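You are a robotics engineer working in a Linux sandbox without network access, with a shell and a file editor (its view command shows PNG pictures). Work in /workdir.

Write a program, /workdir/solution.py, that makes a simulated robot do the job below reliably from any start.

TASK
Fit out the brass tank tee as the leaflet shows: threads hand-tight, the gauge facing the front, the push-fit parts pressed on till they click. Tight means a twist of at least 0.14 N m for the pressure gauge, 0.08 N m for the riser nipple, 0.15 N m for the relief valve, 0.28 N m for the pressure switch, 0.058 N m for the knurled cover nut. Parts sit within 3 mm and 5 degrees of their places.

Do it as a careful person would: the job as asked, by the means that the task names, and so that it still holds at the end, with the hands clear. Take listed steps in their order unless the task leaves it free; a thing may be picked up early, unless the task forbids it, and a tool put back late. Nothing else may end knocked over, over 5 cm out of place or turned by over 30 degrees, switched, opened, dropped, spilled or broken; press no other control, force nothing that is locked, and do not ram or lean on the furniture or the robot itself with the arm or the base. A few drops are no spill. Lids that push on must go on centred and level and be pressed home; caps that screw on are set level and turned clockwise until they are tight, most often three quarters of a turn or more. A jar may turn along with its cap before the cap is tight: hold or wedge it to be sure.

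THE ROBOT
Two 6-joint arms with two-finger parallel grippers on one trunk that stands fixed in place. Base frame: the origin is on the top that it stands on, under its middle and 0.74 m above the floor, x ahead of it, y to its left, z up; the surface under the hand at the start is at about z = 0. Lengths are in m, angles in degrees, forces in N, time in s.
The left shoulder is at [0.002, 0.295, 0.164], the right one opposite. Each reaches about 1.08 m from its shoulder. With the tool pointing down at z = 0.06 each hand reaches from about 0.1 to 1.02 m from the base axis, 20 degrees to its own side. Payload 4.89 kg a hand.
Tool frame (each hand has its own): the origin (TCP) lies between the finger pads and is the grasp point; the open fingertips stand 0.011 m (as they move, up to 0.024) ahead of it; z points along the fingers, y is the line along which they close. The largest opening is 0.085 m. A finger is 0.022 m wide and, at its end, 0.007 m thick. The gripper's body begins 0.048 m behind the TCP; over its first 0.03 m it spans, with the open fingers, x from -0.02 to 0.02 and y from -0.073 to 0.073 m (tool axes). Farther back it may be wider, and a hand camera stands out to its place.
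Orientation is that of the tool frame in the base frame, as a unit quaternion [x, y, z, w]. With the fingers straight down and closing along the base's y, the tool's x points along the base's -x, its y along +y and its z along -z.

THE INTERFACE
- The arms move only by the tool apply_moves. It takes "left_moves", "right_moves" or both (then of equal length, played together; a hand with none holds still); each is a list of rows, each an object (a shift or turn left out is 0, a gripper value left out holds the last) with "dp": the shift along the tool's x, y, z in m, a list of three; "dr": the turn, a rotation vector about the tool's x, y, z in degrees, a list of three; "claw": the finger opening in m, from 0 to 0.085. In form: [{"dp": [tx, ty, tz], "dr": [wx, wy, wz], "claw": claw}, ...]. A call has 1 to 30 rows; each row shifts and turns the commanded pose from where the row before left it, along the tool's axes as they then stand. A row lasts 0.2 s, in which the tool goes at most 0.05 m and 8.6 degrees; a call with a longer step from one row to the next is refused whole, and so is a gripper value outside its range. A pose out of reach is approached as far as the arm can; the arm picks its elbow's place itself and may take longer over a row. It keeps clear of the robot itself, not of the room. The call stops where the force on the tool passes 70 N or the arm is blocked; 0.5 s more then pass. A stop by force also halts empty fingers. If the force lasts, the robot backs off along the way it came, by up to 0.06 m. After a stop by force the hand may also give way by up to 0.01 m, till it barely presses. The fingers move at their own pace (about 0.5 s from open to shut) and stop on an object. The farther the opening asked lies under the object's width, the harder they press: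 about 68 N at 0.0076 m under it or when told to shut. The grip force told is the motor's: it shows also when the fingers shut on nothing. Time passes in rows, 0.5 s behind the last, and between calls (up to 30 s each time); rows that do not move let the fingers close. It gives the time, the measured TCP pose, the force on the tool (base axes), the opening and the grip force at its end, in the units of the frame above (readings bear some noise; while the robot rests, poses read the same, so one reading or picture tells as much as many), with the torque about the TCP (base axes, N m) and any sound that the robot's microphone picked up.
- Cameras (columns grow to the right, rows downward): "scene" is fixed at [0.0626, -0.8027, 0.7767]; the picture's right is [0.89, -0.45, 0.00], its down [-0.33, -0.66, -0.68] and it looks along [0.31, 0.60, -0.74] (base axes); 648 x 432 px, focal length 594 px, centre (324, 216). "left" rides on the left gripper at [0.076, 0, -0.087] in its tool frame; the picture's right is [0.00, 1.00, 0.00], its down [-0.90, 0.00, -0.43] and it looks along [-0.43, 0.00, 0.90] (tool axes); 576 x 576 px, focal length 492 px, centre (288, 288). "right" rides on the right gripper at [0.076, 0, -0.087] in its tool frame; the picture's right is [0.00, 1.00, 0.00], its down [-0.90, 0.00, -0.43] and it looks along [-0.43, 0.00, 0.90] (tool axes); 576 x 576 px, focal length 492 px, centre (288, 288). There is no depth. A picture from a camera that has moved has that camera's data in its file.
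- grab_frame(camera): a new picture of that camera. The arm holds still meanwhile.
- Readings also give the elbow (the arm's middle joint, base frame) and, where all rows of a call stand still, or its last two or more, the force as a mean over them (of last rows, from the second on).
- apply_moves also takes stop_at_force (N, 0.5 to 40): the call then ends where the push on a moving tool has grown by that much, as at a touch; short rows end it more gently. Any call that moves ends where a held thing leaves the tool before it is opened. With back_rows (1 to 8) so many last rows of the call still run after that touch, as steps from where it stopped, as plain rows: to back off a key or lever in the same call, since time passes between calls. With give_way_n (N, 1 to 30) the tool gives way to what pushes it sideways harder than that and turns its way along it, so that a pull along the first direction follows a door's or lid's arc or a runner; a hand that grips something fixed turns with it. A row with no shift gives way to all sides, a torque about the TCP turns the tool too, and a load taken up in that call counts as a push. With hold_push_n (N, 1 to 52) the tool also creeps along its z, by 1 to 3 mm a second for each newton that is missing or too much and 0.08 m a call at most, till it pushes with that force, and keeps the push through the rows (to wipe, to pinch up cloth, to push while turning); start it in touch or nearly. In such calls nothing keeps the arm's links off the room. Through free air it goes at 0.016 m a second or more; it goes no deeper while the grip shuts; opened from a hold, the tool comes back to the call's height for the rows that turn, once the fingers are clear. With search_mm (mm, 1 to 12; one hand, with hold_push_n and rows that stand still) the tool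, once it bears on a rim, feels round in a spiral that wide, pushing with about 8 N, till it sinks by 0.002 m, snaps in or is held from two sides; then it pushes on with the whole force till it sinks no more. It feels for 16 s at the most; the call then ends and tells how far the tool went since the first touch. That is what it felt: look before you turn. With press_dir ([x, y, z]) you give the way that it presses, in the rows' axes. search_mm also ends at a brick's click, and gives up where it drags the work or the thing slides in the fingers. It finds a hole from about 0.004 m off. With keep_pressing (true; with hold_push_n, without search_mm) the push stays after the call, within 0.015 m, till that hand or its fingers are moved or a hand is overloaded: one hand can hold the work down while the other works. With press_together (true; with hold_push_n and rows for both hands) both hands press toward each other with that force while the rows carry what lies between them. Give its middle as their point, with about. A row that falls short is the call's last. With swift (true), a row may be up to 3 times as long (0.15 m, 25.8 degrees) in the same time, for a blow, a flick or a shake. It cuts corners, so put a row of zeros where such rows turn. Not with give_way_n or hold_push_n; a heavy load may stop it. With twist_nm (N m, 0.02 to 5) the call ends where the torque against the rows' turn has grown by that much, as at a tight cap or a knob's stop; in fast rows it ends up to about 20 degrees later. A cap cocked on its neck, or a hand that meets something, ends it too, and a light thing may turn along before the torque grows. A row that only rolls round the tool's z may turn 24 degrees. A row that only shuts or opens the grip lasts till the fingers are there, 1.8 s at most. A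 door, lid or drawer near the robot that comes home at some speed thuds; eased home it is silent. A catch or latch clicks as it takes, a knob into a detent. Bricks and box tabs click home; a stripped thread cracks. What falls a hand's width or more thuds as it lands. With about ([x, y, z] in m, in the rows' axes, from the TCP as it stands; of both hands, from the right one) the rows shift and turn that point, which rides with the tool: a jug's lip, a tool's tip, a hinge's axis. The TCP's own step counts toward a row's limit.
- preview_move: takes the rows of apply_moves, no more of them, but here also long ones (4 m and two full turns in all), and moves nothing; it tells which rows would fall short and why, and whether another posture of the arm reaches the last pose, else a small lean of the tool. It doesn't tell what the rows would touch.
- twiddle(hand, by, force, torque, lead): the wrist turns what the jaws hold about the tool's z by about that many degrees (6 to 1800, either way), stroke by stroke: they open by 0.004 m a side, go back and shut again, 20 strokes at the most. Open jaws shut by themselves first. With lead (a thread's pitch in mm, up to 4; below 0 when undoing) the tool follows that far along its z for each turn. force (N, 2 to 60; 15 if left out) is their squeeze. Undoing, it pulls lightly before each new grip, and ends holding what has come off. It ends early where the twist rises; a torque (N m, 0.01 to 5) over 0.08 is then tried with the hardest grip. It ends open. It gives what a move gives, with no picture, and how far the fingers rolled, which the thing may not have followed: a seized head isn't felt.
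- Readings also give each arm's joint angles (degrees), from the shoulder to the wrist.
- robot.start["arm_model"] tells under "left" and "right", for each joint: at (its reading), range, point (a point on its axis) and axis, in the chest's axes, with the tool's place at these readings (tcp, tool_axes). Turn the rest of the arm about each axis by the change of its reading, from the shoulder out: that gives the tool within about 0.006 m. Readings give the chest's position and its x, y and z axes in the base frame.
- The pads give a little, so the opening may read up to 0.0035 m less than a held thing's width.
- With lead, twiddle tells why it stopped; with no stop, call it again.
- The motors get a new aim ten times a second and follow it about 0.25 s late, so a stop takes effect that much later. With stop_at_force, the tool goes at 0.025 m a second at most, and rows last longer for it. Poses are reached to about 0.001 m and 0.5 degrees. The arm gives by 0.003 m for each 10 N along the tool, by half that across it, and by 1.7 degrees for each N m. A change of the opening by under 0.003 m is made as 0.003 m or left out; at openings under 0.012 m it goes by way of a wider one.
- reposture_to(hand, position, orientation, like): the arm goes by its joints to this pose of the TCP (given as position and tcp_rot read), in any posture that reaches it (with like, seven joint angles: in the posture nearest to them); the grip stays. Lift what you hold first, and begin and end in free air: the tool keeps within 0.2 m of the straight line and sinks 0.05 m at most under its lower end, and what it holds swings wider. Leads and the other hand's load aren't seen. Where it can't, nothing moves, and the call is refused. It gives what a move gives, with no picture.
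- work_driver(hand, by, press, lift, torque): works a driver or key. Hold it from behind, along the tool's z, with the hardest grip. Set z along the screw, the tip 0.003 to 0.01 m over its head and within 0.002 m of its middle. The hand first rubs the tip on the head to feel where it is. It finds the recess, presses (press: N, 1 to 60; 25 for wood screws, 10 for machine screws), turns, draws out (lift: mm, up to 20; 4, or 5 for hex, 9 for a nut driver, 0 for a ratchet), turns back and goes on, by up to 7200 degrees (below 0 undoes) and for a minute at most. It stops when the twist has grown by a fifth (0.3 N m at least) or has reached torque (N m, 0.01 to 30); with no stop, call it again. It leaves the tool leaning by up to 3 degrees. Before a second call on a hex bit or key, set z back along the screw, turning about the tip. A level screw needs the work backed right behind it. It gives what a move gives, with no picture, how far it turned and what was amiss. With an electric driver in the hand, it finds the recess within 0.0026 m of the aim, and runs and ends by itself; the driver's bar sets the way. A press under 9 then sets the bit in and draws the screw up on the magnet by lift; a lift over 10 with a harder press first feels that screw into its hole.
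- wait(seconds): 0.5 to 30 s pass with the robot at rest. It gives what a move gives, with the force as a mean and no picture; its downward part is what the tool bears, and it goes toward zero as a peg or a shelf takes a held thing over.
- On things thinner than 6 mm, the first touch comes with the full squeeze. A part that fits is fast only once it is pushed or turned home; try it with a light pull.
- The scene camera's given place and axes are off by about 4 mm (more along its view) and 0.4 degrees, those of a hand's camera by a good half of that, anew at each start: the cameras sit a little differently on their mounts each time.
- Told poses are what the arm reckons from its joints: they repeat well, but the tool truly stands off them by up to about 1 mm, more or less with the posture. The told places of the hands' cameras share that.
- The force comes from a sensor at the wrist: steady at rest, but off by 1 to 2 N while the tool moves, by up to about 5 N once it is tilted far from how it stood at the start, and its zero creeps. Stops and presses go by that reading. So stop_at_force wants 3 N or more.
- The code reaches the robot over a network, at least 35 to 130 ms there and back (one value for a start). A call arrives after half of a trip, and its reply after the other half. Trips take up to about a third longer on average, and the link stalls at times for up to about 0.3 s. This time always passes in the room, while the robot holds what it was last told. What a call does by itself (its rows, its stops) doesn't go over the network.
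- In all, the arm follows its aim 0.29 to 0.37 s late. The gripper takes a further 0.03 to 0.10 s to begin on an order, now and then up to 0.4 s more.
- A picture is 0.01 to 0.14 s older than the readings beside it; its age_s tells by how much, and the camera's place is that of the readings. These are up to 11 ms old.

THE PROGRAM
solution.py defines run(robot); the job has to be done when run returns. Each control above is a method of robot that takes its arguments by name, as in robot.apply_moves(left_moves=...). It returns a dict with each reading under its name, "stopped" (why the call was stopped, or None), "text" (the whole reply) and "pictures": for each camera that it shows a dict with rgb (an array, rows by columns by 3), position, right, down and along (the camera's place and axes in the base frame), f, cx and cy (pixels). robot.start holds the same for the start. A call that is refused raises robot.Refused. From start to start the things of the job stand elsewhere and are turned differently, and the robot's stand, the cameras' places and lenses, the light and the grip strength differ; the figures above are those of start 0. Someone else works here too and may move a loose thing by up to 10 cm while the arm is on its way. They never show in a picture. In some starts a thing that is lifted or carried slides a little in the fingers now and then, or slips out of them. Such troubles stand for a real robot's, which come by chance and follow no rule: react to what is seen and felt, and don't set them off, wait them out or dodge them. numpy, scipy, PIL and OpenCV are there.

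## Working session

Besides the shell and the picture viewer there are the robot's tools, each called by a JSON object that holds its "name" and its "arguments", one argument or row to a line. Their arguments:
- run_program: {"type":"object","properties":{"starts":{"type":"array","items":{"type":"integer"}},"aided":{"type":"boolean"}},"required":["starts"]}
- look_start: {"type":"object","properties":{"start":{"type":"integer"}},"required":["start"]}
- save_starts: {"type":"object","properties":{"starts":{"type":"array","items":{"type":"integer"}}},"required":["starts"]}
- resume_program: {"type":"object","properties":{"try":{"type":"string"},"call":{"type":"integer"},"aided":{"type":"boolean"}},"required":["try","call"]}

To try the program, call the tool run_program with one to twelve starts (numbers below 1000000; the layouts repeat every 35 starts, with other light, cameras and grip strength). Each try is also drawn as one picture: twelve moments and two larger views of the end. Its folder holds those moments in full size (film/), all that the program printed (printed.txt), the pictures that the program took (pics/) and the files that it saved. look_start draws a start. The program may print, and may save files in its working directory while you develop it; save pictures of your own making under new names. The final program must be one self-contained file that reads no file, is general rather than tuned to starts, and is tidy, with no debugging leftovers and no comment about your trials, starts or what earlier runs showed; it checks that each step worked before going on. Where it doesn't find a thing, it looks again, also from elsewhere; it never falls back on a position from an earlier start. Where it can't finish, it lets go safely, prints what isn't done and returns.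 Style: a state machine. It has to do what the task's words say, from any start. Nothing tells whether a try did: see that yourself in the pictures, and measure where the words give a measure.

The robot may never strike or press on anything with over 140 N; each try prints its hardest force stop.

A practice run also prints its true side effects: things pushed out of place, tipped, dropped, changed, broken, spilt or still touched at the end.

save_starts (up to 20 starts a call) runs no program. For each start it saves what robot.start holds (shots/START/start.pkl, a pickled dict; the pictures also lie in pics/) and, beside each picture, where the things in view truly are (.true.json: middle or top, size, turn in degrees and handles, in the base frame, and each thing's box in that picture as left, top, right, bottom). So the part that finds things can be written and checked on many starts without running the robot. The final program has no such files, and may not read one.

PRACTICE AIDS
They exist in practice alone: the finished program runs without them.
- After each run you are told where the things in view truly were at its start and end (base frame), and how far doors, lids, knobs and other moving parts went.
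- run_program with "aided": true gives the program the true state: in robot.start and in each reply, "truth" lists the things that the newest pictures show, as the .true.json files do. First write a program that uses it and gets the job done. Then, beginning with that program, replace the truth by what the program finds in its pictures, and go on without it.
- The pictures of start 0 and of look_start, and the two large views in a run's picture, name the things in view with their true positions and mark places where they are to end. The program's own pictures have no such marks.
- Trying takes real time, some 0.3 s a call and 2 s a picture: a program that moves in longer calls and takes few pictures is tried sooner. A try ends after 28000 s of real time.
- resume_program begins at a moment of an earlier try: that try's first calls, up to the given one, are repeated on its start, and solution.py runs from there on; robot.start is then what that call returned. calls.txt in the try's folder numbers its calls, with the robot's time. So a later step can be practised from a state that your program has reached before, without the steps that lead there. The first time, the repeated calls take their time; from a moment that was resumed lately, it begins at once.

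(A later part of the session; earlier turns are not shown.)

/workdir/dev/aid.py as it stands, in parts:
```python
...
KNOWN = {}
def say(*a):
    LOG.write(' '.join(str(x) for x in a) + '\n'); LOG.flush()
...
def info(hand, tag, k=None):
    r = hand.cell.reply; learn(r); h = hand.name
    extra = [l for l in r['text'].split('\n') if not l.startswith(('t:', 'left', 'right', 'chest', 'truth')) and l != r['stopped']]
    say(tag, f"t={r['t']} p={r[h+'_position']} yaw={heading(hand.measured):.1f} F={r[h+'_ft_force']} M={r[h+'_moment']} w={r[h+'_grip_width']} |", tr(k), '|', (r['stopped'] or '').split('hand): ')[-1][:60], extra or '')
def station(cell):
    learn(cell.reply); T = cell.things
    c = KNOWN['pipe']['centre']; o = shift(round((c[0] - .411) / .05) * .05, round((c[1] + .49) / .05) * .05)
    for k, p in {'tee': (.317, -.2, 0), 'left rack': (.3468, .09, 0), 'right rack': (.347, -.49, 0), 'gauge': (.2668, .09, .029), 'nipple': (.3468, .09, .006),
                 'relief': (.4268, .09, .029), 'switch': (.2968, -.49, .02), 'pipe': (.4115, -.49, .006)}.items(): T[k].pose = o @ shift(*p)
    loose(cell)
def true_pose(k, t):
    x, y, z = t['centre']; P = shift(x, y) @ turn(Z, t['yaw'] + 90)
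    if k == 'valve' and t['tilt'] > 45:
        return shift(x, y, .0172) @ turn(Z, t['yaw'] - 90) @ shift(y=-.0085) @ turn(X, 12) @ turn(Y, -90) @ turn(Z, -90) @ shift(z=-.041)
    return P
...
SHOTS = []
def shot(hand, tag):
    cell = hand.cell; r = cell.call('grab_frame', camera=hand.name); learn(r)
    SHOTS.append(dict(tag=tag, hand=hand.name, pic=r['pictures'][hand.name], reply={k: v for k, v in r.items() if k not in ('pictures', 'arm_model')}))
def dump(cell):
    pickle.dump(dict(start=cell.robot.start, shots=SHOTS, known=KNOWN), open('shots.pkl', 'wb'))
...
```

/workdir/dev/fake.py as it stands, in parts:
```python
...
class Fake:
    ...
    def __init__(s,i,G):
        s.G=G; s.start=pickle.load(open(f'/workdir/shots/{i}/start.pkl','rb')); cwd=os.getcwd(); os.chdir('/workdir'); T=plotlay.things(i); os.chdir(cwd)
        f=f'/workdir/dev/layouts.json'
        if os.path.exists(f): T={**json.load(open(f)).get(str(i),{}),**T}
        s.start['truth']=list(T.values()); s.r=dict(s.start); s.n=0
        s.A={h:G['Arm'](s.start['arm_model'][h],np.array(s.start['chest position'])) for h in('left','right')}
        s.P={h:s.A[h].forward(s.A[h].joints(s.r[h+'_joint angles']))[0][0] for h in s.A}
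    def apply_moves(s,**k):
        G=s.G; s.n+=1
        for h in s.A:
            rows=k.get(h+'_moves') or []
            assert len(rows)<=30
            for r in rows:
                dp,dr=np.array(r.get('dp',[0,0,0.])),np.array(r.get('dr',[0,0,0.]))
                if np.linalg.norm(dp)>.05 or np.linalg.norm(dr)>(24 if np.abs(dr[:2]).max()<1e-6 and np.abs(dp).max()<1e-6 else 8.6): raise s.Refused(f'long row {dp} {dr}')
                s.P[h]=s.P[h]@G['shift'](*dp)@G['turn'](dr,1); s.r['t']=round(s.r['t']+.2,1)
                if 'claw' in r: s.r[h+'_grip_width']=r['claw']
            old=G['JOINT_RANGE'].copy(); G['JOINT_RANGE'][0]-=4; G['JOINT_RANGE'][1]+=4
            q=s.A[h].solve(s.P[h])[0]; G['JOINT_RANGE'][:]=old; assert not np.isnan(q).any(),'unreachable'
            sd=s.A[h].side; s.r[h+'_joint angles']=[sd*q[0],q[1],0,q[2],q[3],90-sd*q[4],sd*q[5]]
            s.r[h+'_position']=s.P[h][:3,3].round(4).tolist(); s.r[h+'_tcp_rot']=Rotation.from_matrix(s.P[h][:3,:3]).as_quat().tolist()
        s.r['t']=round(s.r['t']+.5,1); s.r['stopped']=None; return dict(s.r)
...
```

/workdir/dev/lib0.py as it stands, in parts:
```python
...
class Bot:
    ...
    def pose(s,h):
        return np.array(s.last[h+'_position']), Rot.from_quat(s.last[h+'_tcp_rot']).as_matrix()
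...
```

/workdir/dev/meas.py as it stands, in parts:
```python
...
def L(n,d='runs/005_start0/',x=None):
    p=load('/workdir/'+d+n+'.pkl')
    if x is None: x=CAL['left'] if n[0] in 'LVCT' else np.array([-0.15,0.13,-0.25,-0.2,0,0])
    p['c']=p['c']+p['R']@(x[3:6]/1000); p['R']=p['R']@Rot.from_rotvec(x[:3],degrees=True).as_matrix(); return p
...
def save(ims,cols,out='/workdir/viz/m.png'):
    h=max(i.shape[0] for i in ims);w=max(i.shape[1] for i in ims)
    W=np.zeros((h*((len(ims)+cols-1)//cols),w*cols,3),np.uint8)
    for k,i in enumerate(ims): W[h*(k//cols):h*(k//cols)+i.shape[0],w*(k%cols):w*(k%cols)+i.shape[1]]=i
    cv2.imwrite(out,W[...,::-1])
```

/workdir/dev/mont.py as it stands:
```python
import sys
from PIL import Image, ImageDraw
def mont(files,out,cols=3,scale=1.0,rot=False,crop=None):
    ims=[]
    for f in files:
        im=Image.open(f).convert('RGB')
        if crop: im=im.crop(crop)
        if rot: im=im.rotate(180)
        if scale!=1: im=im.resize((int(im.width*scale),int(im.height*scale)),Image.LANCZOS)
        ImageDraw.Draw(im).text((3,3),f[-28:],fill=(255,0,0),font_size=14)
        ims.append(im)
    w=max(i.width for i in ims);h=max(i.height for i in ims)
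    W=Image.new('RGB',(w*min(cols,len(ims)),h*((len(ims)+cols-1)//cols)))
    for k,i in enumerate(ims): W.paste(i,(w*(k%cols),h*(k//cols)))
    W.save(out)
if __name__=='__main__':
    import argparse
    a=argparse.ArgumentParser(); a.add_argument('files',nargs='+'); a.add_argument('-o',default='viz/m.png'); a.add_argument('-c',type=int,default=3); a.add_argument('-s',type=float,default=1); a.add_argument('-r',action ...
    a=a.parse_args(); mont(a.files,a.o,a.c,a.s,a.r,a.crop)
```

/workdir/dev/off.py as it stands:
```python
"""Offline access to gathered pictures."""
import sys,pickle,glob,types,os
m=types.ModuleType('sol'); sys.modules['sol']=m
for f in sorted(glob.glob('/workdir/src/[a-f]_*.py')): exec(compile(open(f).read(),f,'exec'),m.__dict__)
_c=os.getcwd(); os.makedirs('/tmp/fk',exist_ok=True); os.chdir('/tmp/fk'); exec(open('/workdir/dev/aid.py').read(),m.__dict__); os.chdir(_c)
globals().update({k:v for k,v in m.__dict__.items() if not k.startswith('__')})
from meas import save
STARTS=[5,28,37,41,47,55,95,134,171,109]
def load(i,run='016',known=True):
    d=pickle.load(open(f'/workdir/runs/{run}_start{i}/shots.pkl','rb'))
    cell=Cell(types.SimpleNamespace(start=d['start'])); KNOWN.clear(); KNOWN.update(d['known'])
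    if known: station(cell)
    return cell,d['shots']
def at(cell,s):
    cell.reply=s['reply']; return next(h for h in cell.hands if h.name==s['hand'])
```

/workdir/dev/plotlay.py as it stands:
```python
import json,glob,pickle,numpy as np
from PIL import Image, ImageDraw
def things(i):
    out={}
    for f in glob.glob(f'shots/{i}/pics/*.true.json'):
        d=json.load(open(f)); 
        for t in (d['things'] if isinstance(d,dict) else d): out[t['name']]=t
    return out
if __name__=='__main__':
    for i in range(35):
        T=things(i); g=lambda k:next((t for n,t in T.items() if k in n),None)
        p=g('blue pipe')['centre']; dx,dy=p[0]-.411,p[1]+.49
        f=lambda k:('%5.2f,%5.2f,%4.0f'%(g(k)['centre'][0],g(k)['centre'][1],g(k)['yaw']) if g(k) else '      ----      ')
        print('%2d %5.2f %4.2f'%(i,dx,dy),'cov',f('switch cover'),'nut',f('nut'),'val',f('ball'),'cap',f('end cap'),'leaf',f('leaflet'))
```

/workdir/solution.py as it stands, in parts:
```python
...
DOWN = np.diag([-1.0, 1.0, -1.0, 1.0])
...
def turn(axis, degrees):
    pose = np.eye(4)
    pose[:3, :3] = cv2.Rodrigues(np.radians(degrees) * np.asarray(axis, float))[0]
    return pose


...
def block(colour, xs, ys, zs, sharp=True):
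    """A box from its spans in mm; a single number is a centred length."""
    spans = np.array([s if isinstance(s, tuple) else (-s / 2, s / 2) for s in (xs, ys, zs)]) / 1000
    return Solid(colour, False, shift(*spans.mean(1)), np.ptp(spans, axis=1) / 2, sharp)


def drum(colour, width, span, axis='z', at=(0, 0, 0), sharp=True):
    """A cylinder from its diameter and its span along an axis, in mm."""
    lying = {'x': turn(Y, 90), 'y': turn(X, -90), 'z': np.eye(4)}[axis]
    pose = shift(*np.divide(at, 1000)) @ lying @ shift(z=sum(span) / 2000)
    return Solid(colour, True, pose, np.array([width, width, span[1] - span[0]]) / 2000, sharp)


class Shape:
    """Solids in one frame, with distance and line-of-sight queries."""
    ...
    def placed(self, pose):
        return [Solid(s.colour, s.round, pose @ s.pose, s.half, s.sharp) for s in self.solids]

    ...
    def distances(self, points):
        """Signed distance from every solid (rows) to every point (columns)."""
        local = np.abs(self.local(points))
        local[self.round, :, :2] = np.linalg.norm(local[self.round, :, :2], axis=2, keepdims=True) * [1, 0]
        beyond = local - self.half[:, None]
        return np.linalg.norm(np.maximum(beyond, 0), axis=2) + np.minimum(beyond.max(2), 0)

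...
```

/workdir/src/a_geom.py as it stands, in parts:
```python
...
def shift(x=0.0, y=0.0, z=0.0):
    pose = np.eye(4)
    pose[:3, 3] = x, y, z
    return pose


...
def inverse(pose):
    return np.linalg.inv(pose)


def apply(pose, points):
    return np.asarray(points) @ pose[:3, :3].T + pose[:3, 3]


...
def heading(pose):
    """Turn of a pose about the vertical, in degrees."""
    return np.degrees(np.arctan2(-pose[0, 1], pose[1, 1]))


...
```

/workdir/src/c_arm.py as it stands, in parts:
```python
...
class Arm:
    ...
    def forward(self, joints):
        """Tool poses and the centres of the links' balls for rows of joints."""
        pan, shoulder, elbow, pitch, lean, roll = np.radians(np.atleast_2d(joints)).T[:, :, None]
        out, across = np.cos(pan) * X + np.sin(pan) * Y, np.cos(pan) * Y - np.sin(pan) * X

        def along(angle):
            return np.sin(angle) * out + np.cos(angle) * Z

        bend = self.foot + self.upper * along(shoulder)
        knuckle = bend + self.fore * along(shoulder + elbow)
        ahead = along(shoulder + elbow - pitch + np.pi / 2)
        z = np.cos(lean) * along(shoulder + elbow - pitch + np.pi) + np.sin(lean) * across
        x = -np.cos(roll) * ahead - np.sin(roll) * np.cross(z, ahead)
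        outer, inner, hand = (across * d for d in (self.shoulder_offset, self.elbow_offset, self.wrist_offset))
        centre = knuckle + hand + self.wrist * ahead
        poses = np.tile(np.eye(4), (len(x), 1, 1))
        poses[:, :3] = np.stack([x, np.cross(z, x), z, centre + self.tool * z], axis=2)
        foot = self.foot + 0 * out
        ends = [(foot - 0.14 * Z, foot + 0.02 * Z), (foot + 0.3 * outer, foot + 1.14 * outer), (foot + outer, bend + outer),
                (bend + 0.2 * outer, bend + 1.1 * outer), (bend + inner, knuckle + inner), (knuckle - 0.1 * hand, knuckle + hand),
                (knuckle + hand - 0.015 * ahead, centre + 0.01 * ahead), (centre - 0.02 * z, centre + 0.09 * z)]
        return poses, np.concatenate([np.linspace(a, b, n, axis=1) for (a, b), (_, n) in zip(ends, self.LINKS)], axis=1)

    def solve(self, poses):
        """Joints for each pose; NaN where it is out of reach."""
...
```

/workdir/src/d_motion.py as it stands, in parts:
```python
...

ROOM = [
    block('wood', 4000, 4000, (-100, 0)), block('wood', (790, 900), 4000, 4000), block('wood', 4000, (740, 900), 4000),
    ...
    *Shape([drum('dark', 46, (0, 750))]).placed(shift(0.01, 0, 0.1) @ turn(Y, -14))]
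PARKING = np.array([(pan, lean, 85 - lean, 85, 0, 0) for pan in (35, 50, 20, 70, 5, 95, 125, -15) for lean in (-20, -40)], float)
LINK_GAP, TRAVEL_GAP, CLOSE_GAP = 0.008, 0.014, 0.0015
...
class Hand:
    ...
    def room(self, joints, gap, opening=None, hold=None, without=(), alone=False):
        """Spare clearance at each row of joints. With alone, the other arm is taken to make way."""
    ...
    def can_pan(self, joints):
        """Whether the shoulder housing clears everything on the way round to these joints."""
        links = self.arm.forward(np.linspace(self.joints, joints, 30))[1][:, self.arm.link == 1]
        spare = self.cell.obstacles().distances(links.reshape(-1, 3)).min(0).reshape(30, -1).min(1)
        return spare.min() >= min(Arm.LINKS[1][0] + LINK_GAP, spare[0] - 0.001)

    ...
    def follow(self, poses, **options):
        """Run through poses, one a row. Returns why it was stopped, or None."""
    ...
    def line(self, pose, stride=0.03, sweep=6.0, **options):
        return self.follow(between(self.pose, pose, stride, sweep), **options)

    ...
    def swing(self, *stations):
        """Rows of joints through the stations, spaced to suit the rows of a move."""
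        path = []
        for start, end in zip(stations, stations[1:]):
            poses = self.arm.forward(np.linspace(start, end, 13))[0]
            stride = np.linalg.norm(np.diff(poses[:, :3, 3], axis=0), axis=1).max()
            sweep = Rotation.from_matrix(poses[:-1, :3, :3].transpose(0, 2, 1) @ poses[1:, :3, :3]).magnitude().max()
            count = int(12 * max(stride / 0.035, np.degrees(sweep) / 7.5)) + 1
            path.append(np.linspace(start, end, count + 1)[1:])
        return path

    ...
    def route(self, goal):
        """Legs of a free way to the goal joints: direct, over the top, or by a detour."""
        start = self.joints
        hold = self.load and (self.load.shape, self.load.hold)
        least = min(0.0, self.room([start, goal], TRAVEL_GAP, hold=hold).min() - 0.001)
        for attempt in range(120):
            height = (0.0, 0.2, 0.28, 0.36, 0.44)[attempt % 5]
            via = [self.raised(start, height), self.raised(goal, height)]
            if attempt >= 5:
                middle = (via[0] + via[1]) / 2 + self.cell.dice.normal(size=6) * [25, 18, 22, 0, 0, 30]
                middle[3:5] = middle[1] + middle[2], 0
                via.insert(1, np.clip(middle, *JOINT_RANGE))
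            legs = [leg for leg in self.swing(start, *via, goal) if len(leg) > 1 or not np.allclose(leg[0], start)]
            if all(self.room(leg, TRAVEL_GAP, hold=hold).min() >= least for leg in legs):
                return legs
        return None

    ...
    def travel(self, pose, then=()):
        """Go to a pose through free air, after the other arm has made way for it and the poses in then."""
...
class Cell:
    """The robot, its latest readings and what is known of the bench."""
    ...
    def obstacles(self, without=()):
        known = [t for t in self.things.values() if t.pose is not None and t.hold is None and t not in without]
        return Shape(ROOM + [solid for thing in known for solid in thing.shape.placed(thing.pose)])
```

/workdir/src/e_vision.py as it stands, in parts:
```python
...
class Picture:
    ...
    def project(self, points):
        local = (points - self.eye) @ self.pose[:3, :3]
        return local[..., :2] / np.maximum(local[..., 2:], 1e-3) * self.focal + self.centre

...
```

View /workdir/viz/m.png

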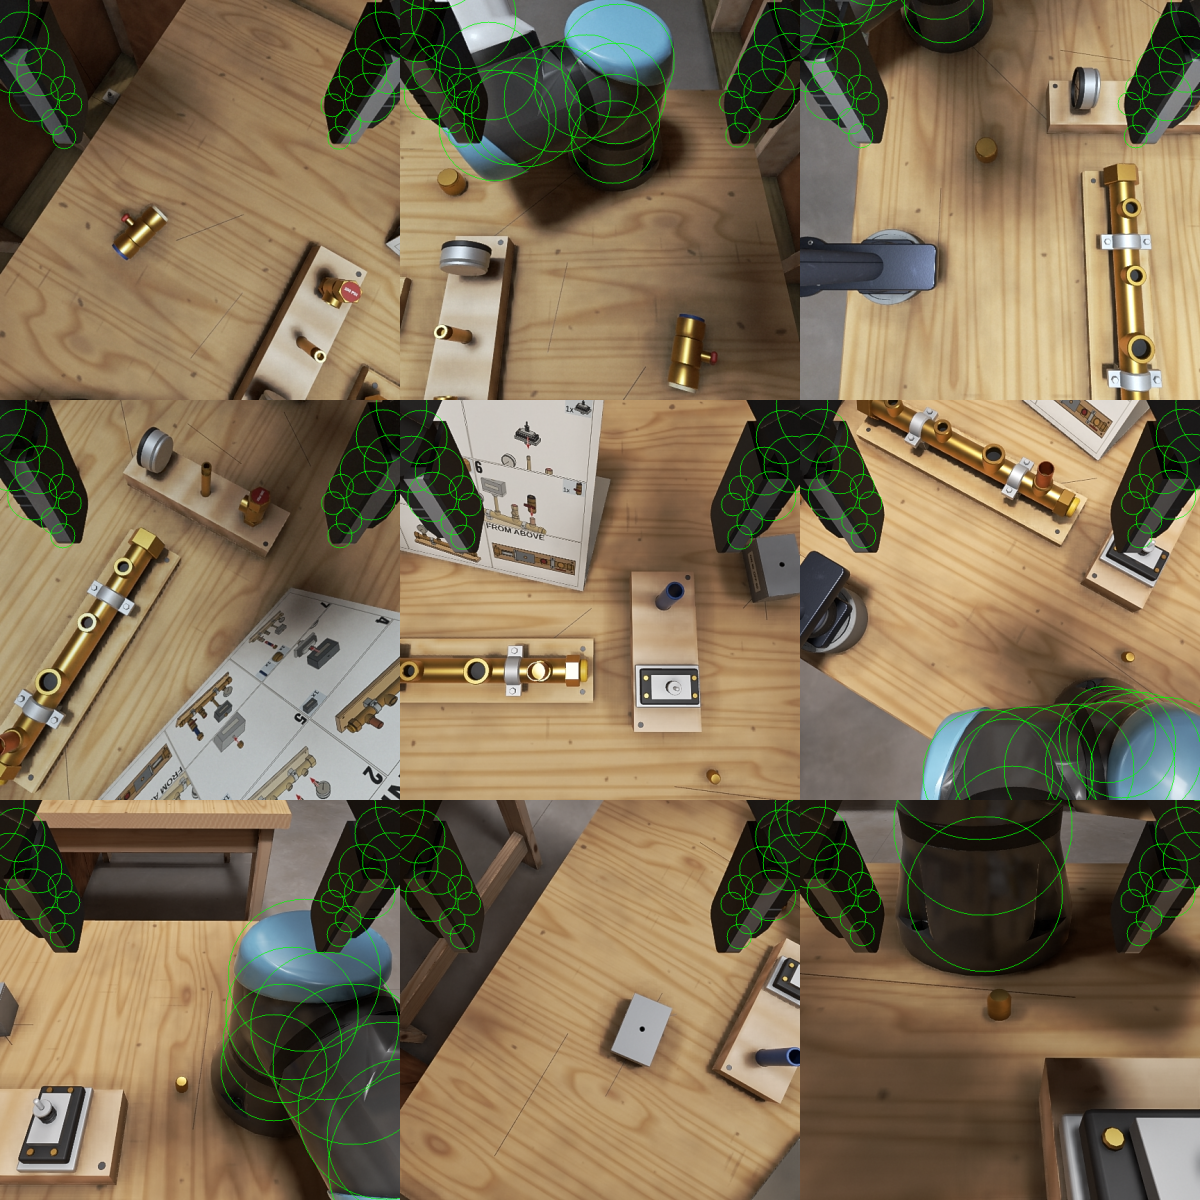

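```bash
cd /workdir; grep -l setback runs/016_*/log.txt; grep -h setback runs/016_*/log.txt | sed 's/.*measured one//'; cat > /tmp/t.py <<'E'
import sys,re; sys.path.insert(0,'/workdir/dev')
from off import *
cell,shots=load(5); L=cell.hands[0]
for f in glob.glob('/workdir/runs/016_*/log.txt'):
  for l in open(f):
    if 'setback' in l:
        q=np.array(re.findall(r'\[([^\[\]]*)\]',l)[0].split(),float); T,c=L.arm.forward(q); print(T[0,:3,3],heading(T[0]),'wrist',c[0,L.arm.link>=5].max(0), 'cam',apply(T[0],[.082,0,-.103]))
E
python3 /tmp/t.py; D=$(dirname $(grep -l setback runs/016_*/log.txt)); python3 dev/mont.py shots/{11,18,25,30,19,24}/pics/*scene.png -c 3 -s 0.62 -o viz/m.png
```

```text
runs/016_start171/log.txt
 [-22.   15.3  72.1  86.   -0.2 -24.5] [[ 24.6839 -12.6825  89.6305  62.0096  -1.3741  -5.136 ]]
 [-21.6  14.9  72.6  86.   -0.3 -24.5] [[ 26.0288 -13.7711  91.0551  64.7556  -8.3154 -33.0569]]
 [-21.   14.3  73.1  85.6  -0.3 -23.8] [[ 23.2882 -12.5689  89.8265  63.4308   5.8731  22.5755]]
 [-18.3  12.1  74.5  84.1  -1.6 -26.4] [[ 26.9951 -15.5027  93.741   71.3037 -13.3335 -62.1933]]
 [-17.1  11.2  75.1  83.3  -1.3 -23.8] [[ 22.1685 -13.4194  91.6148  68.8626  11.7956  51.2023]]
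[0.5637 0.0712 0.3472] 2.497723730425028 wrist [0.5788 0.2439 0.6092] cam [0.4843 0.067  0.4522]
[0.563  0.0756 0.3472] 2.899389996991266 wrist [0.5786 0.2483 0.6091] cam [0.4838 0.0709 0.4523]
[0.5613 0.0829 0.3485] 2.7977397422282153 wrist [0.5782 0.2548 0.6104] cam [0.4827 0.0782 0.454 ]
[0.5567 0.1076 0.3567] 8.143164914549418 wrist [0.5783 0.2821 0.6184] cam [0.4808 0.0974 0.4637]
[0.5551 0.1219 0.3593] 6.733404857494777 wrist [0.5784 0.2937 0.6209] cam [0.4796 0.113  0.4668]
```

View /workdir/viz/m.png

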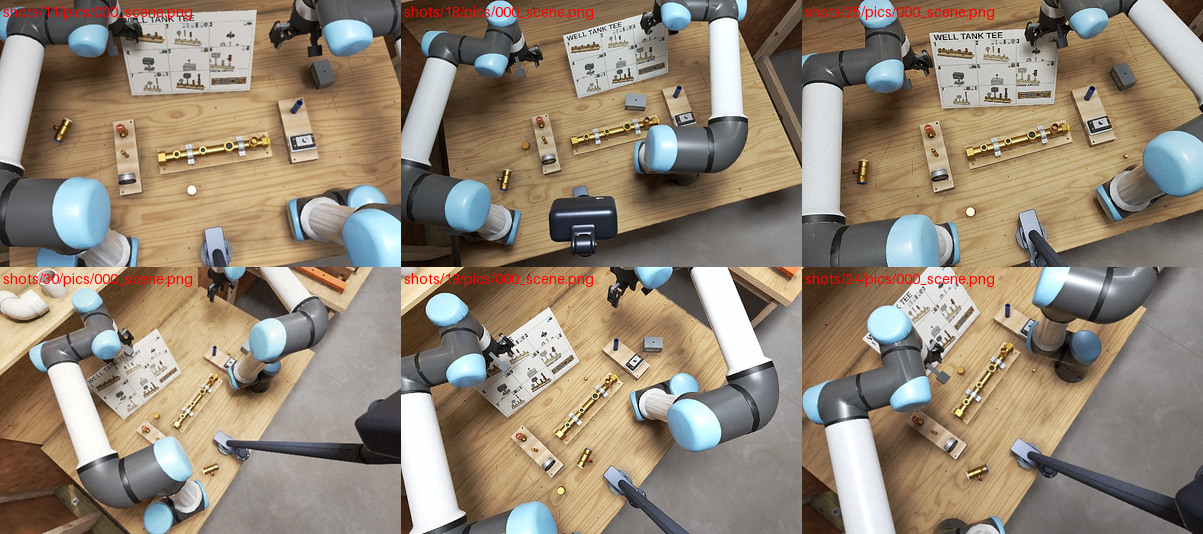

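```bash
cd /workdir; cat > /tmp/t.py <<'E'
import sys,re; sys.path.insert(0,'/workdir/dev')
from off import *
import plotlay
P=[]
def off(i):
    c=next(t for n,t in plotlay.things(i).items() if 'blue pipe' in n)['centre']; return shift(round((c[0]-.411)/.05)*.05+.317,round((c[1]+.49)/.05)*.05-.2)
for i in range(35):
    s=pickle.load(open(f'shots/{i}/start.pkl','rb'))
    for k in s['pictures']:
        p=Picture(s['pictures'][k]); p.pose=inverse(off(i))@p.pose; p.rgb=s['pictures'][k]['rgb']; p.i=(i,k); P.append(p)
for i in STARTS:
    cell,shots=load(i)
    for s in shots[:8]:
        p=Picture(s['pic']); p.pose=inverse(off(i%35))@p.pose; p.rgb=s['pic']['rgb']; p.i=(i,'s'); P.append(p)
pickle.dump([(p.pose,p.focal,p.centre,p.rgb,p.i) for p in P],open('/tmp/views.pkl','wb'))
def draw(p,segs):
    im=p.rgb.copy()
    for a,b,c in segs:
        pts=np.linspace(a,b,200); ok=(pts-p.eye)@p.pose[:3,2]>0.05
        for u in p.project(pts[ok]):
            if 0<u[0]<im.shape[1] and 0<u[1]<im.shape[0]: cv2.circle(im,(int(u[0]),int(u[1])),1,c,-1)
    cv2.putText(im,str(p.i),(5,20),0,.7,(255,255,0),2); return im
G,B,R=(0,255,0),(0,255,255),(255,0,255)
segs=[((.5,-.72,0),(.5,.72,0),G),((-.36,.72,0),(.5,.72,0),G),((-.36,-.72,0),(.5,-.72,0),G),((.35,-1,.6),(.35,1,.6),R),((.35,-1,.5),(.35,1,.5),B),((-1.5,.9,-.74),(.5,.9,-.74),R),((-1.5,1.0,-.74),(.5,1.0,-.74),B)]
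sel=[p for p in P if p.i[1]=='scene' and p.i[0] in(30,19,26,34,5,16)]
save([cv2.resize(draw(p,segs),(600,400),interpolation=cv2.INTER_AREA) for p in sel],2)
E
python3 /tmp/t.py
```

```text
(no output)
```

View /workdir/viz/m.png

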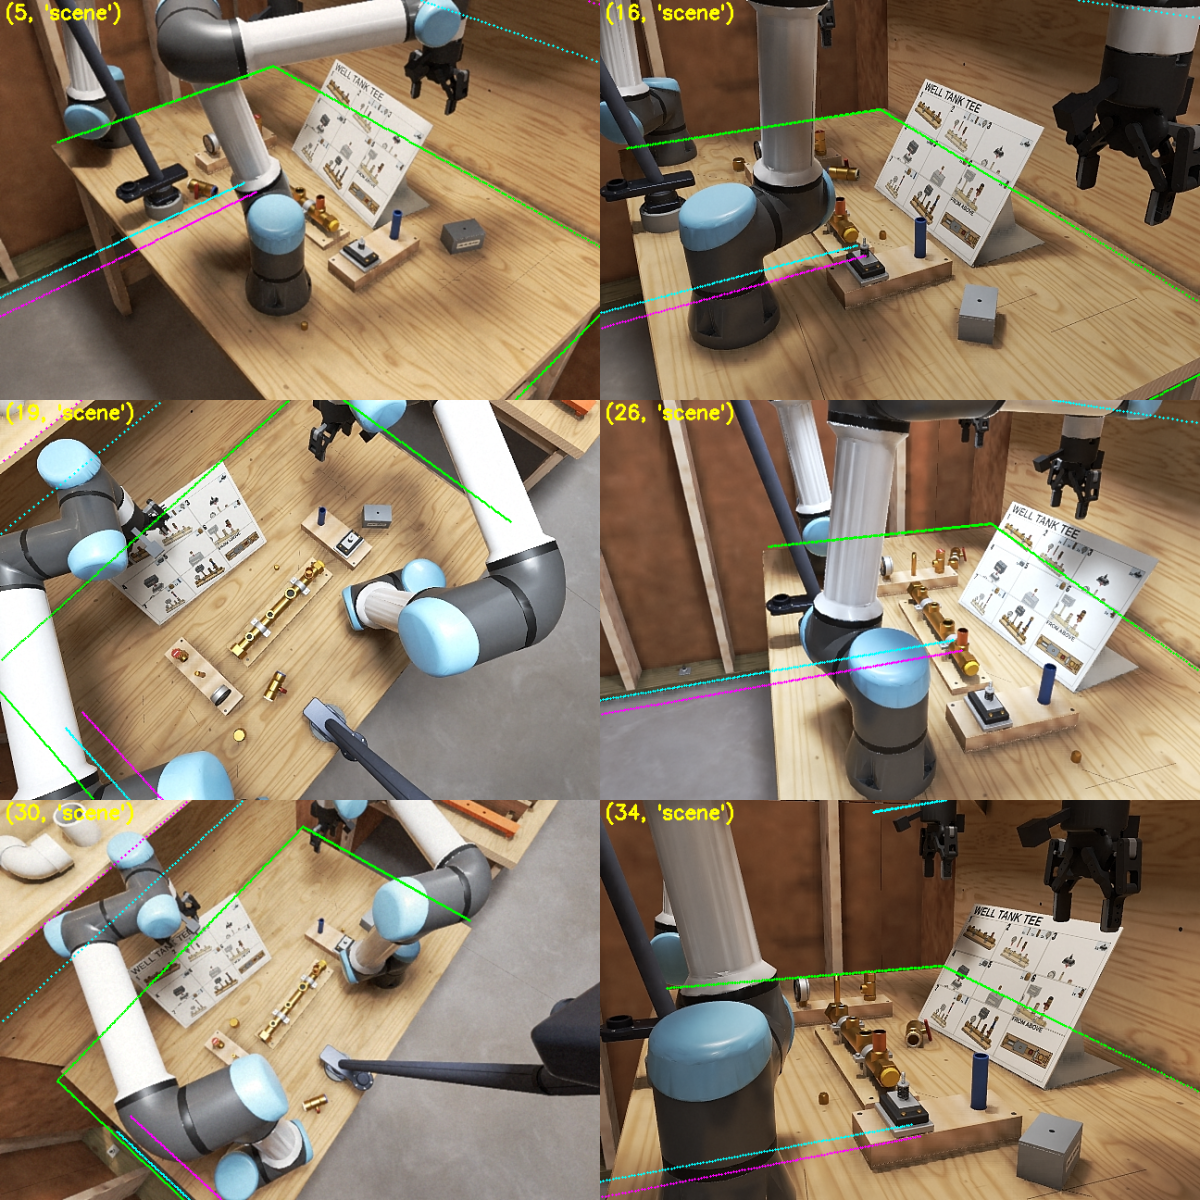

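```bash
cd /workdir; python3 - <<'E'
s=open('/workdir/src/d_motion.py').read()
a=s.index("ROOM = ["); b=s.index("PARKING =")
s=s[:a]+'''# Kept clear at all times: the bench top, the walls, the shelf, the camera post and the arms' feet.
ROOM = [
    block('wood', 4000, 4000, (-100, 0)), block('wood', (750, 1500), 4000, 4000), block('wood', 4000, (780, 1500), 4000),
    block('wood', (612, 1500), 4000, (555, 1500)), drum('dark', 110, (0, 60), at=(-10, 0, 0)), block('dark', (-100, 90), 70, (0, 115)),
    *Shape([drum('dark', 46, (0, 750))]).placed(shift(0.01, 0, 0.1) @ turn(Y, -14)),
    *(drum('dark', 152, (0, 45), at=(60, y, 0)) for y in (-420, 420))]
'''+s[b:]
s=s.replace('''        least = min(0.0, self.room([start, goal], TRAVEL_GAP, hold=hold).min() - 0.001)
''','''        ends = self.room([start, goal], TRAVEL_GAP, hold=hold) - 0.001
''')
s=s.replace('''            if all(self.room(leg, TRAVEL_GAP, hold=hold).min() >= least for leg in legs):
                return legs
''','''            path = np.concatenate([[start], *legs])
            easing = 0.002 * np.arange(len(path))
            if (self.room(path, TRAVEL_GAP, hold=hold) >= np.minimum(0, np.minimum(ends[0] + easing, ends[1] + easing[::-1]))).all():
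                return legs
''')
s=s.replace('''            legs = [leg for leg in self.swing(start, *via, goal) if len(leg) > 1 or not np.allclose(leg[0], start)]
''','''            legs = self.swing(start, *via, goal)
''')
s=s.replace('''        for start, end in zip(stations, stations[1:]):
            poses''','''        for start, end in zip(stations, stations[1:]):
            if np.abs(end - start).max() < 0.2:
                continue
            poses''')
open('/workdir/src/d_motion.py','w').write(s)
s=open('/workdir/src/c_arm.py').read()
s=s.replace("(foot - 0.14 * Z, foot + 0.02 * Z)","(foot - 0.12 * Z, foot + 0.045 * Z)")
open('/workdir/src/c_arm.py','w').write(s)
E
cat >> src/b_parts.py <<'E'


@dataclass(frozen=True)
class Step:
    """How one part is held and fitted. Its frame stands at its foot, turned as it is to end."""
    part: str
    title: str
    joint: str          # 'thread', 'push' or 'slip'
    base: str           # what it goes onto
    seat: tuple         # its foot when home, in the frame of the base
    width: float        # between the pads
    hold: float         # height of the TCP over its foot while it is fitted
    jaws: tuple         # headings of the tool in which it can be held; empty for a round part
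    repeat: int         # the turn after which it looks the same; 0 for any
    twist: float = 0.0  # the least torque that counts as tight


STEPS = [
    Step('gauge', 'pressure gauge', 'thread', 'tee', (0, 0.125, 0.072), 0.0228, 0.061, (90, 270), 360, 0.14),
    Step('nipple', 'riser nipple', 'thread', 'tee', (0, 0.04, 0.072), 0.0133, 0.088, (), 0, 0.08),
    Step('relief', 'relief valve', 'thread', 'tee', (0, -0.045, 0.072), 0.0248, 0.079, (0, 60, 120, 180, 240, 300), 360, 0.15),
    Step('switch', 'pressure switch', 'thread', 'tee', (0, 0.04, 0.164), 0.046, 0.049, (90, 270), 180, 0.28),
    Step('cover', 'switch cover', 'slip', 'switch', (0, 0, 0.023), 0.056, 0.045, (90, 270), 180),
    Step('nut', 'knurled cover nut', 'thread', 'switch', (0, 0, 0.075), 0.016, 0.026, (), 0, 0.058),
    Step('valve', 'ball valve', 'push', 'tee', (0, -0.125, 0.082), 0.034, 0.076, (), 360),
    Step('pipe', 'blue pipe', 'push', 'valve', (0, 0, 0.057), 0.022, 0.098, (), 0),
    Step('cap', 'end cap', 'push', 'pipe', (0, 0, 0.085), 0.034, 0.027, (), 0),
]
E
cat > src/f_plan.py <<'E'


# ---------------------------------------------------------------- choosing grips and places

APPROACH = 0.085


def grasp(height, yaw, lean=0.0, back=0.0):
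    """A tool pose in a part's frame: aimed at its axis at a height, leaning about the closing line."""
    return shift(z=height) @ turn(Z, yaw) @ turn(Y, lean) @ DOWN @ shift(z=-back)


def jaw_opening(step):
    return min(0.085, step.width + 0.026)


def clear_approach(hand, pose, opening, thing, hold=None):
    """Whether the hand can come along its fingers to pose and leave upward."""
    poses = np.array([pose, pose @ shift(z=-0.03), shift(z=0.05) @ pose, pose @ shift(z=-APPROACH), shift(z=APPROACH) @ pose])
    joints = hand.arm.solve(poses)
    if np.isnan(joints).any() or np.ptp(joints, axis=0).max() > 60:
        return False
    return (hand.room(joints[0], CLOSE_GAP, opening, None, [thing], alone=True)[0] >= 0
            and hand.room(joints[1:], CLOSE_GAP, opening, hold, [thing], alone=True).min() >= 0 and hand.can_pan(joints[0]))


def strain(hand, pose):
    """How awkward a pose is for an arm: folded, stretched or rolled near its limit."""
    joints = hand.arm.solve(pose)[0]
    return ((joints[2] - 105) / 35) ** 2 + (joints[5] / 140) ** 4 + (joints[4] / 40) ** 2


def fitting_grips(cell, step, seat):
    """Grips from above that serve both to pick the upright part and to fit it: (hand, grip, seat), best first."""
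    thing, found = cell.things[step.part], []
    if thing.pose[2, 2] < 0.97:
        return []
    for hand in cell.hands:
        for yaw in step.jaws or np.arange(0, 360, 15) - heading(thing.pose):
            grip = grasp(step.hold, yaw)
            if not clear_approach(hand, thing.pose @ grip, jaw_opening(step), thing):
                continue
            spare = min(hand.room(hand.arm.solve(shift(z=0.012) @ thing.pose @ grip), 0, jaw_opening(step), None, [thing], True)[0], 0.012)
            for spin in range(0, 360, step.repeat or 45):
                end = seat @ turn(Z, spin)
                roll = hand.arm.solve(end @ grip)[0, 5]
                cost = strain(hand, thing.pose @ grip) + 2 * strain(hand, end @ grip) - 200 * spare
                cost += (step.joint == 'thread') * (roll / 150 + 5 * (roll > 130))
                if not np.isnan(cost):
                    found.append((cost, hand, grip, end))
    found.sort(key=lambda option: option[0])
    return (option[1:] for option in found if clear_approach(option[1], shift(z=0.012) @ option[3] @ option[2], step.width + 0.012, thing))


def free_spots(cell, thing):
    """Bare places on the bench that an arm reaches with ease, the nearest first."""
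    bench = cell.things['tee'].pose
    spots = apply(bench, list(product(np.arange(-0.2, 0.36, 0.04), np.arange(-0.6, 0.61, 0.04), [0.0])))
    space = cell.obstacles([thing]).distances(spots + 0.03 * Z)[1:].min(0)
    radius = np.min([np.linalg.norm(spots - hand.arm.foot * [1, 1, 0], axis=1) for hand in cell.hands], axis=0)
    spots = spots[(space > 0.075) & (radius > 0.3) & (radius < 0.6)]
    return spots[np.argsort(np.linalg.norm(spots - thing.pose[:3, 3], axis=1))]


def righting_grips(cell, step):
    """Grips that bring a lying or awkwardly placed part to stand on a free spot: (hand, grip, place)."""
    thing, opening = cell.things[step.part], jaw_opening(step)
    up = thing.pose[2, :3]
    lying = up[2] < 0.7
    level = np.degrees(np.arctan2(up[1], up[0]))
    yaws = step.jaws or ((level, level + 180) if lying else np.arange(0, 360, 20))
    top = max(apply(s.pose, s.half * Z)[2] for s in thing.shape.solids)
    height = top - min(0.016, top / 2)
    leans = (55, -55, 45, -45, 65, -65, 75, -75, 35, -35) if lying else (0, 20, -20, 35, -35, 48, -48)
    for lean, hand, yaw in product(leans, sorted(cell.hands, key=lambda h: np.linalg.norm(h.arm.foot - thing.pose[:3, 3])), yaws):
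        grips = (grasp(height, yaw, lean, back) for back in np.arange(0.004, 0.027, 0.003))
        grip = next((g for g in grips if (thing.pose @ g)[2, 2] < -0.4 and clear_approach(hand, thing.pose @ g, opening, thing)), None)
        if grip is None:
            continue
        places = [shift(*spot) @ turn(Z, spin) for spot in free_spots(cell, thing)[:90:3] for spin in range(0, 360, 30)]
        costs = np.array([strain(hand, place @ grip) for place in places]) + np.arange(len(places)) / 120
        for index in np.argsort(costs)[:min(25, np.isfinite(costs).sum())]:
            if clear_approach(hand, places[index] @ grip, opening, thing, (thing.shape, inverse(grip))):
                yield hand, grip, places[index]
                break
E
cat > mk.sh <<'E'
#!/bin/bash
cd /workdir; cat src/[a-f]_*.py dev/aid.py "$@" > solution.py; python3 -m py_compile solution.py
E
cat > dev/m1.py <<'E'
S = {s.part: s for s in STEPS}
def pic(hand, name):
    shot(hand, name); cv2.imwrite(name + '.png', SHOTS[-1]['pic']['rgb'][..., ::-1])
def take(cell, step, hand, grip):
    T = cell.things[step.part]
    for k in range(3):
        pose = T.pose @ grip
        hand.grip(jaw_opening(step)); hand.travel(pose @ shift(z=-APPROACH), [pose]); pic(hand, step.part + '_pre')
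        hand.line(pose, 0.01); hand.grip(0); pic(hand, step.part + '_in'); info(hand, 'shut', step.part)
        if abs(hand.opening - step.width) < 0.004: break
        hand.grip(jaw_opening(step)); hand.line(pose @ shift(z=-0.2)); pic(hand, 'again'); T.pose = true_pose(step.part, KNOWN[step.part])
    T.hold = inverse(grip); hand.load = T
    hand.line(shift(z=APPROACH) @ pose, 0.02)
def leave(hand, step, pose):
    T = hand.load; T.pose = pose; T.hold = None; hand.load = None
    hand.grip(jaw_opening(step)); hand.line(hand.pose @ shift(z=-APPROACH), 0.02); pic(hand, step.part + '_done'); info(hand, 'left', step.part)
def bring(cell, step):
    T = cell.things[step.part]; seat = cell.things[step.base].pose @ shift(*step.seat)
    o = next(iter(fitting_grips(cell, step, seat)), None)
    if o is None:
        hand, grip, place = next(righting_grips(cell, step)); say('righting', hand.name, grip[:3, 2], place[:3, 3])
        take(cell, step, hand, grip); hand.travel(shift(z=0.04) @ place @ grip, [place @ grip]); pic(hand, step.part + '_up')
        hand.line(shift(z=0.008) @ place @ grip, 0.01); hand.line(shift(z=-0.01) @ place @ grip, 0.002, stop_at_force=4); info(hand, 'set', step.part)
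        leave(hand, step, place)
        o = next(iter(fitting_grips(cell, step, seat)))
    hand, grip, end = o
    take(cell, step, hand, grip)
    hand.travel(shift(z=0.07) @ end @ grip, [end @ grip]); pic(hand, step.part + '_hover'); info(hand, 'hover', step.part)
    return hand, grip, end
def touch(hand, step, goal, high):
    hand.line(shift(z=high) @ goal, 0.01); hand.line(shift(z=-0.015) @ goal, 0.002, stop_at_force=4); pic(hand, step.part + '_touch'); info(hand, 'touch', step.part)
def run(robot):
    cell = Cell(robot); station(cell); T = cell.things
    for k in ('valve', 'pipe', 'cap'):
        step = S[k]; hand, grip, end = bring(cell, step); touch(hand, step, end @ grip, 0.035)
        for f in (6, 12, 20, 28, 36, 44, 52):
            hand.follow([hand.pose] * 10, hold_push_n=f); shot(hand, 'x'); info(hand, f'push{f}', k)
        hand.line(hand.pose @ turn(Z, 6), 0.01, 1, twist_nm=0.5); shot(hand, 'x'); info(hand, 'twist', k)
        hand.line(hand.pose @ shift(z=-0.004), 0.001, stop_at_force=4); shot(hand, 'x'); info(hand, 'pull', k)
        leave(hand, step, shift(z=KNOWN[k]['foot_top_z'][0] - end[2, 3]) @ end)
    dump(cell)
E
./mk.sh dev/m1.py; sed -i "s/^    def grab_frame.*/    def grab_frame(s,camera): return {'pictures':{camera:{'rgb':np.zeros((4,4,3),np.uint8)}},'truth':s.start['truth']}/; s/if 'claw' in r: s.r\[h+'_grip_width'\]=r\['claw'\]/if 'claw' in r: s.r[h+'_grip_width']=r['claw'] or 0.034/" dev/fake.py; python3 dev/fake.py 1 3 | cut -c1-600
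```

```text
1 ok 85 180.1 2.1 | righting left [ 0.2008 -0.9448 -0.2588] [0.437 0.39  0.   ]; shut t=9.7 p=[0.5748, 0.213, 0.0239] yaw=152.9 F=[0.0, 0.0, 0.0] M=[0.0, 0.0, 0.0] w=0.034 | [0.547, 0.218, 0.019] y-117 t90 [-0.011, 0.049] |  ; set t=20.1 p=[0.4421, 0.3945, 0.0578] yaw=42.0 F=[0.0, 0.0, 0.0] M=[0.0, 0.0, 0.0] w=0.034 | 
3 ~~~~~~~~~~~~~~~~~~~^^^^^^^^^^^^^
  File "/workdir/dev/fake.py", line 26, in apply_moves
    q=s.A[h].solve(s.P[h])[0]; G['JOINT_RANGE'][:]=old; assert not np.isnan(q).any(),'unreachable'
                                                               ^^^^^^^^^^^^^^^^^^^^^
AssertionError: unreachable
 39 81.0 1.3 | righting left [ 0.2008 -0.9448 -0.2588] [0.427 0.34  0.   ]; shut t=6.8 p=[0.4126, 0.1262, 0.039] yaw=-76.1 F=[0.0, 0.0, 0.0] M=[0.0, 0.0, 0.0] w=0.034 | [0.428, 0.099, 0.019] y14 t90 [-0.011, 0.049] |  ['head pan, tilt: [-16.4, 68.8]']; set t=19.6 p=[0.4429, 0.3542, 0.0617] yaw=42.0 F=[0.0, 0.0, 0.
```

{"name": "run_program", "arguments": {
  "starts": [1],
  "aided": true
}}

```text
start 1: the program ran to its end; ended at 166 s after 116 calls; force stops 0; side effects: none; picture: runs/017_start1/film.png
truly, at the start (base frame, m): switch cover middle [0.368, -0.483, 0.026], turned -74.0 degrees; pressure gauge middle [0.266, 0.24, 0.067], turned -90.0 degrees; relief valve middle [0.423, 0.24, 0.067], turned -90.0 degrees; riser nipple middle [0.346, 0.24, 0.057], turned -90.0 degrees; pressure switch middle [0.296, -0.34, 0.064], turned -90.0 degrees; knurled cover nut middle [0.438, -0.264, 0.008], turned -61.0 degrees; push-fit ball valve middle [0.547, 0.218, 0.019], turned -117.0 degrees; blue pipe stub middle [0.411, -0.34, 0.061], turned -90.0 degrees; push-fit end cap middle [0.422, 0.009, 0.016],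 turned 33.0 degrees; leaflet middle [0.578, -0.143, 0.133], turned -92.0 degrees
truly, at the end (base frame, m): switch cover middle [0.368, -0.483, 0.026], turned -74.0 degrees; pressure gauge middle [0.266, 0.24, 0.067], turned -90.0 degrees; relief valve middle [0.423, 0.24, 0.067], turned -90.0 degrees; riser nipple middle [0.346, 0.24, 0.057], turned -90.0 degrees; pressure switch middle [0.296, -0.34, 0.064], turned -90.0 degrees; knurled cover nut middle [0.438, -0.264, 0.008], turned -61.0 degrees; push-fit ball valve middle [0.308, -0.175, 0.124], turned -93.0 degrees; blue pipe stub middle [0.316, -0.175, 0.195], turned -46.0 degrees; push-fit end cap middle [0.316, -0.175, 0.241], turned 11.0 degrees; leaflet middle [0.578, -0.143, 0.133], turned -92.0 degrees
```

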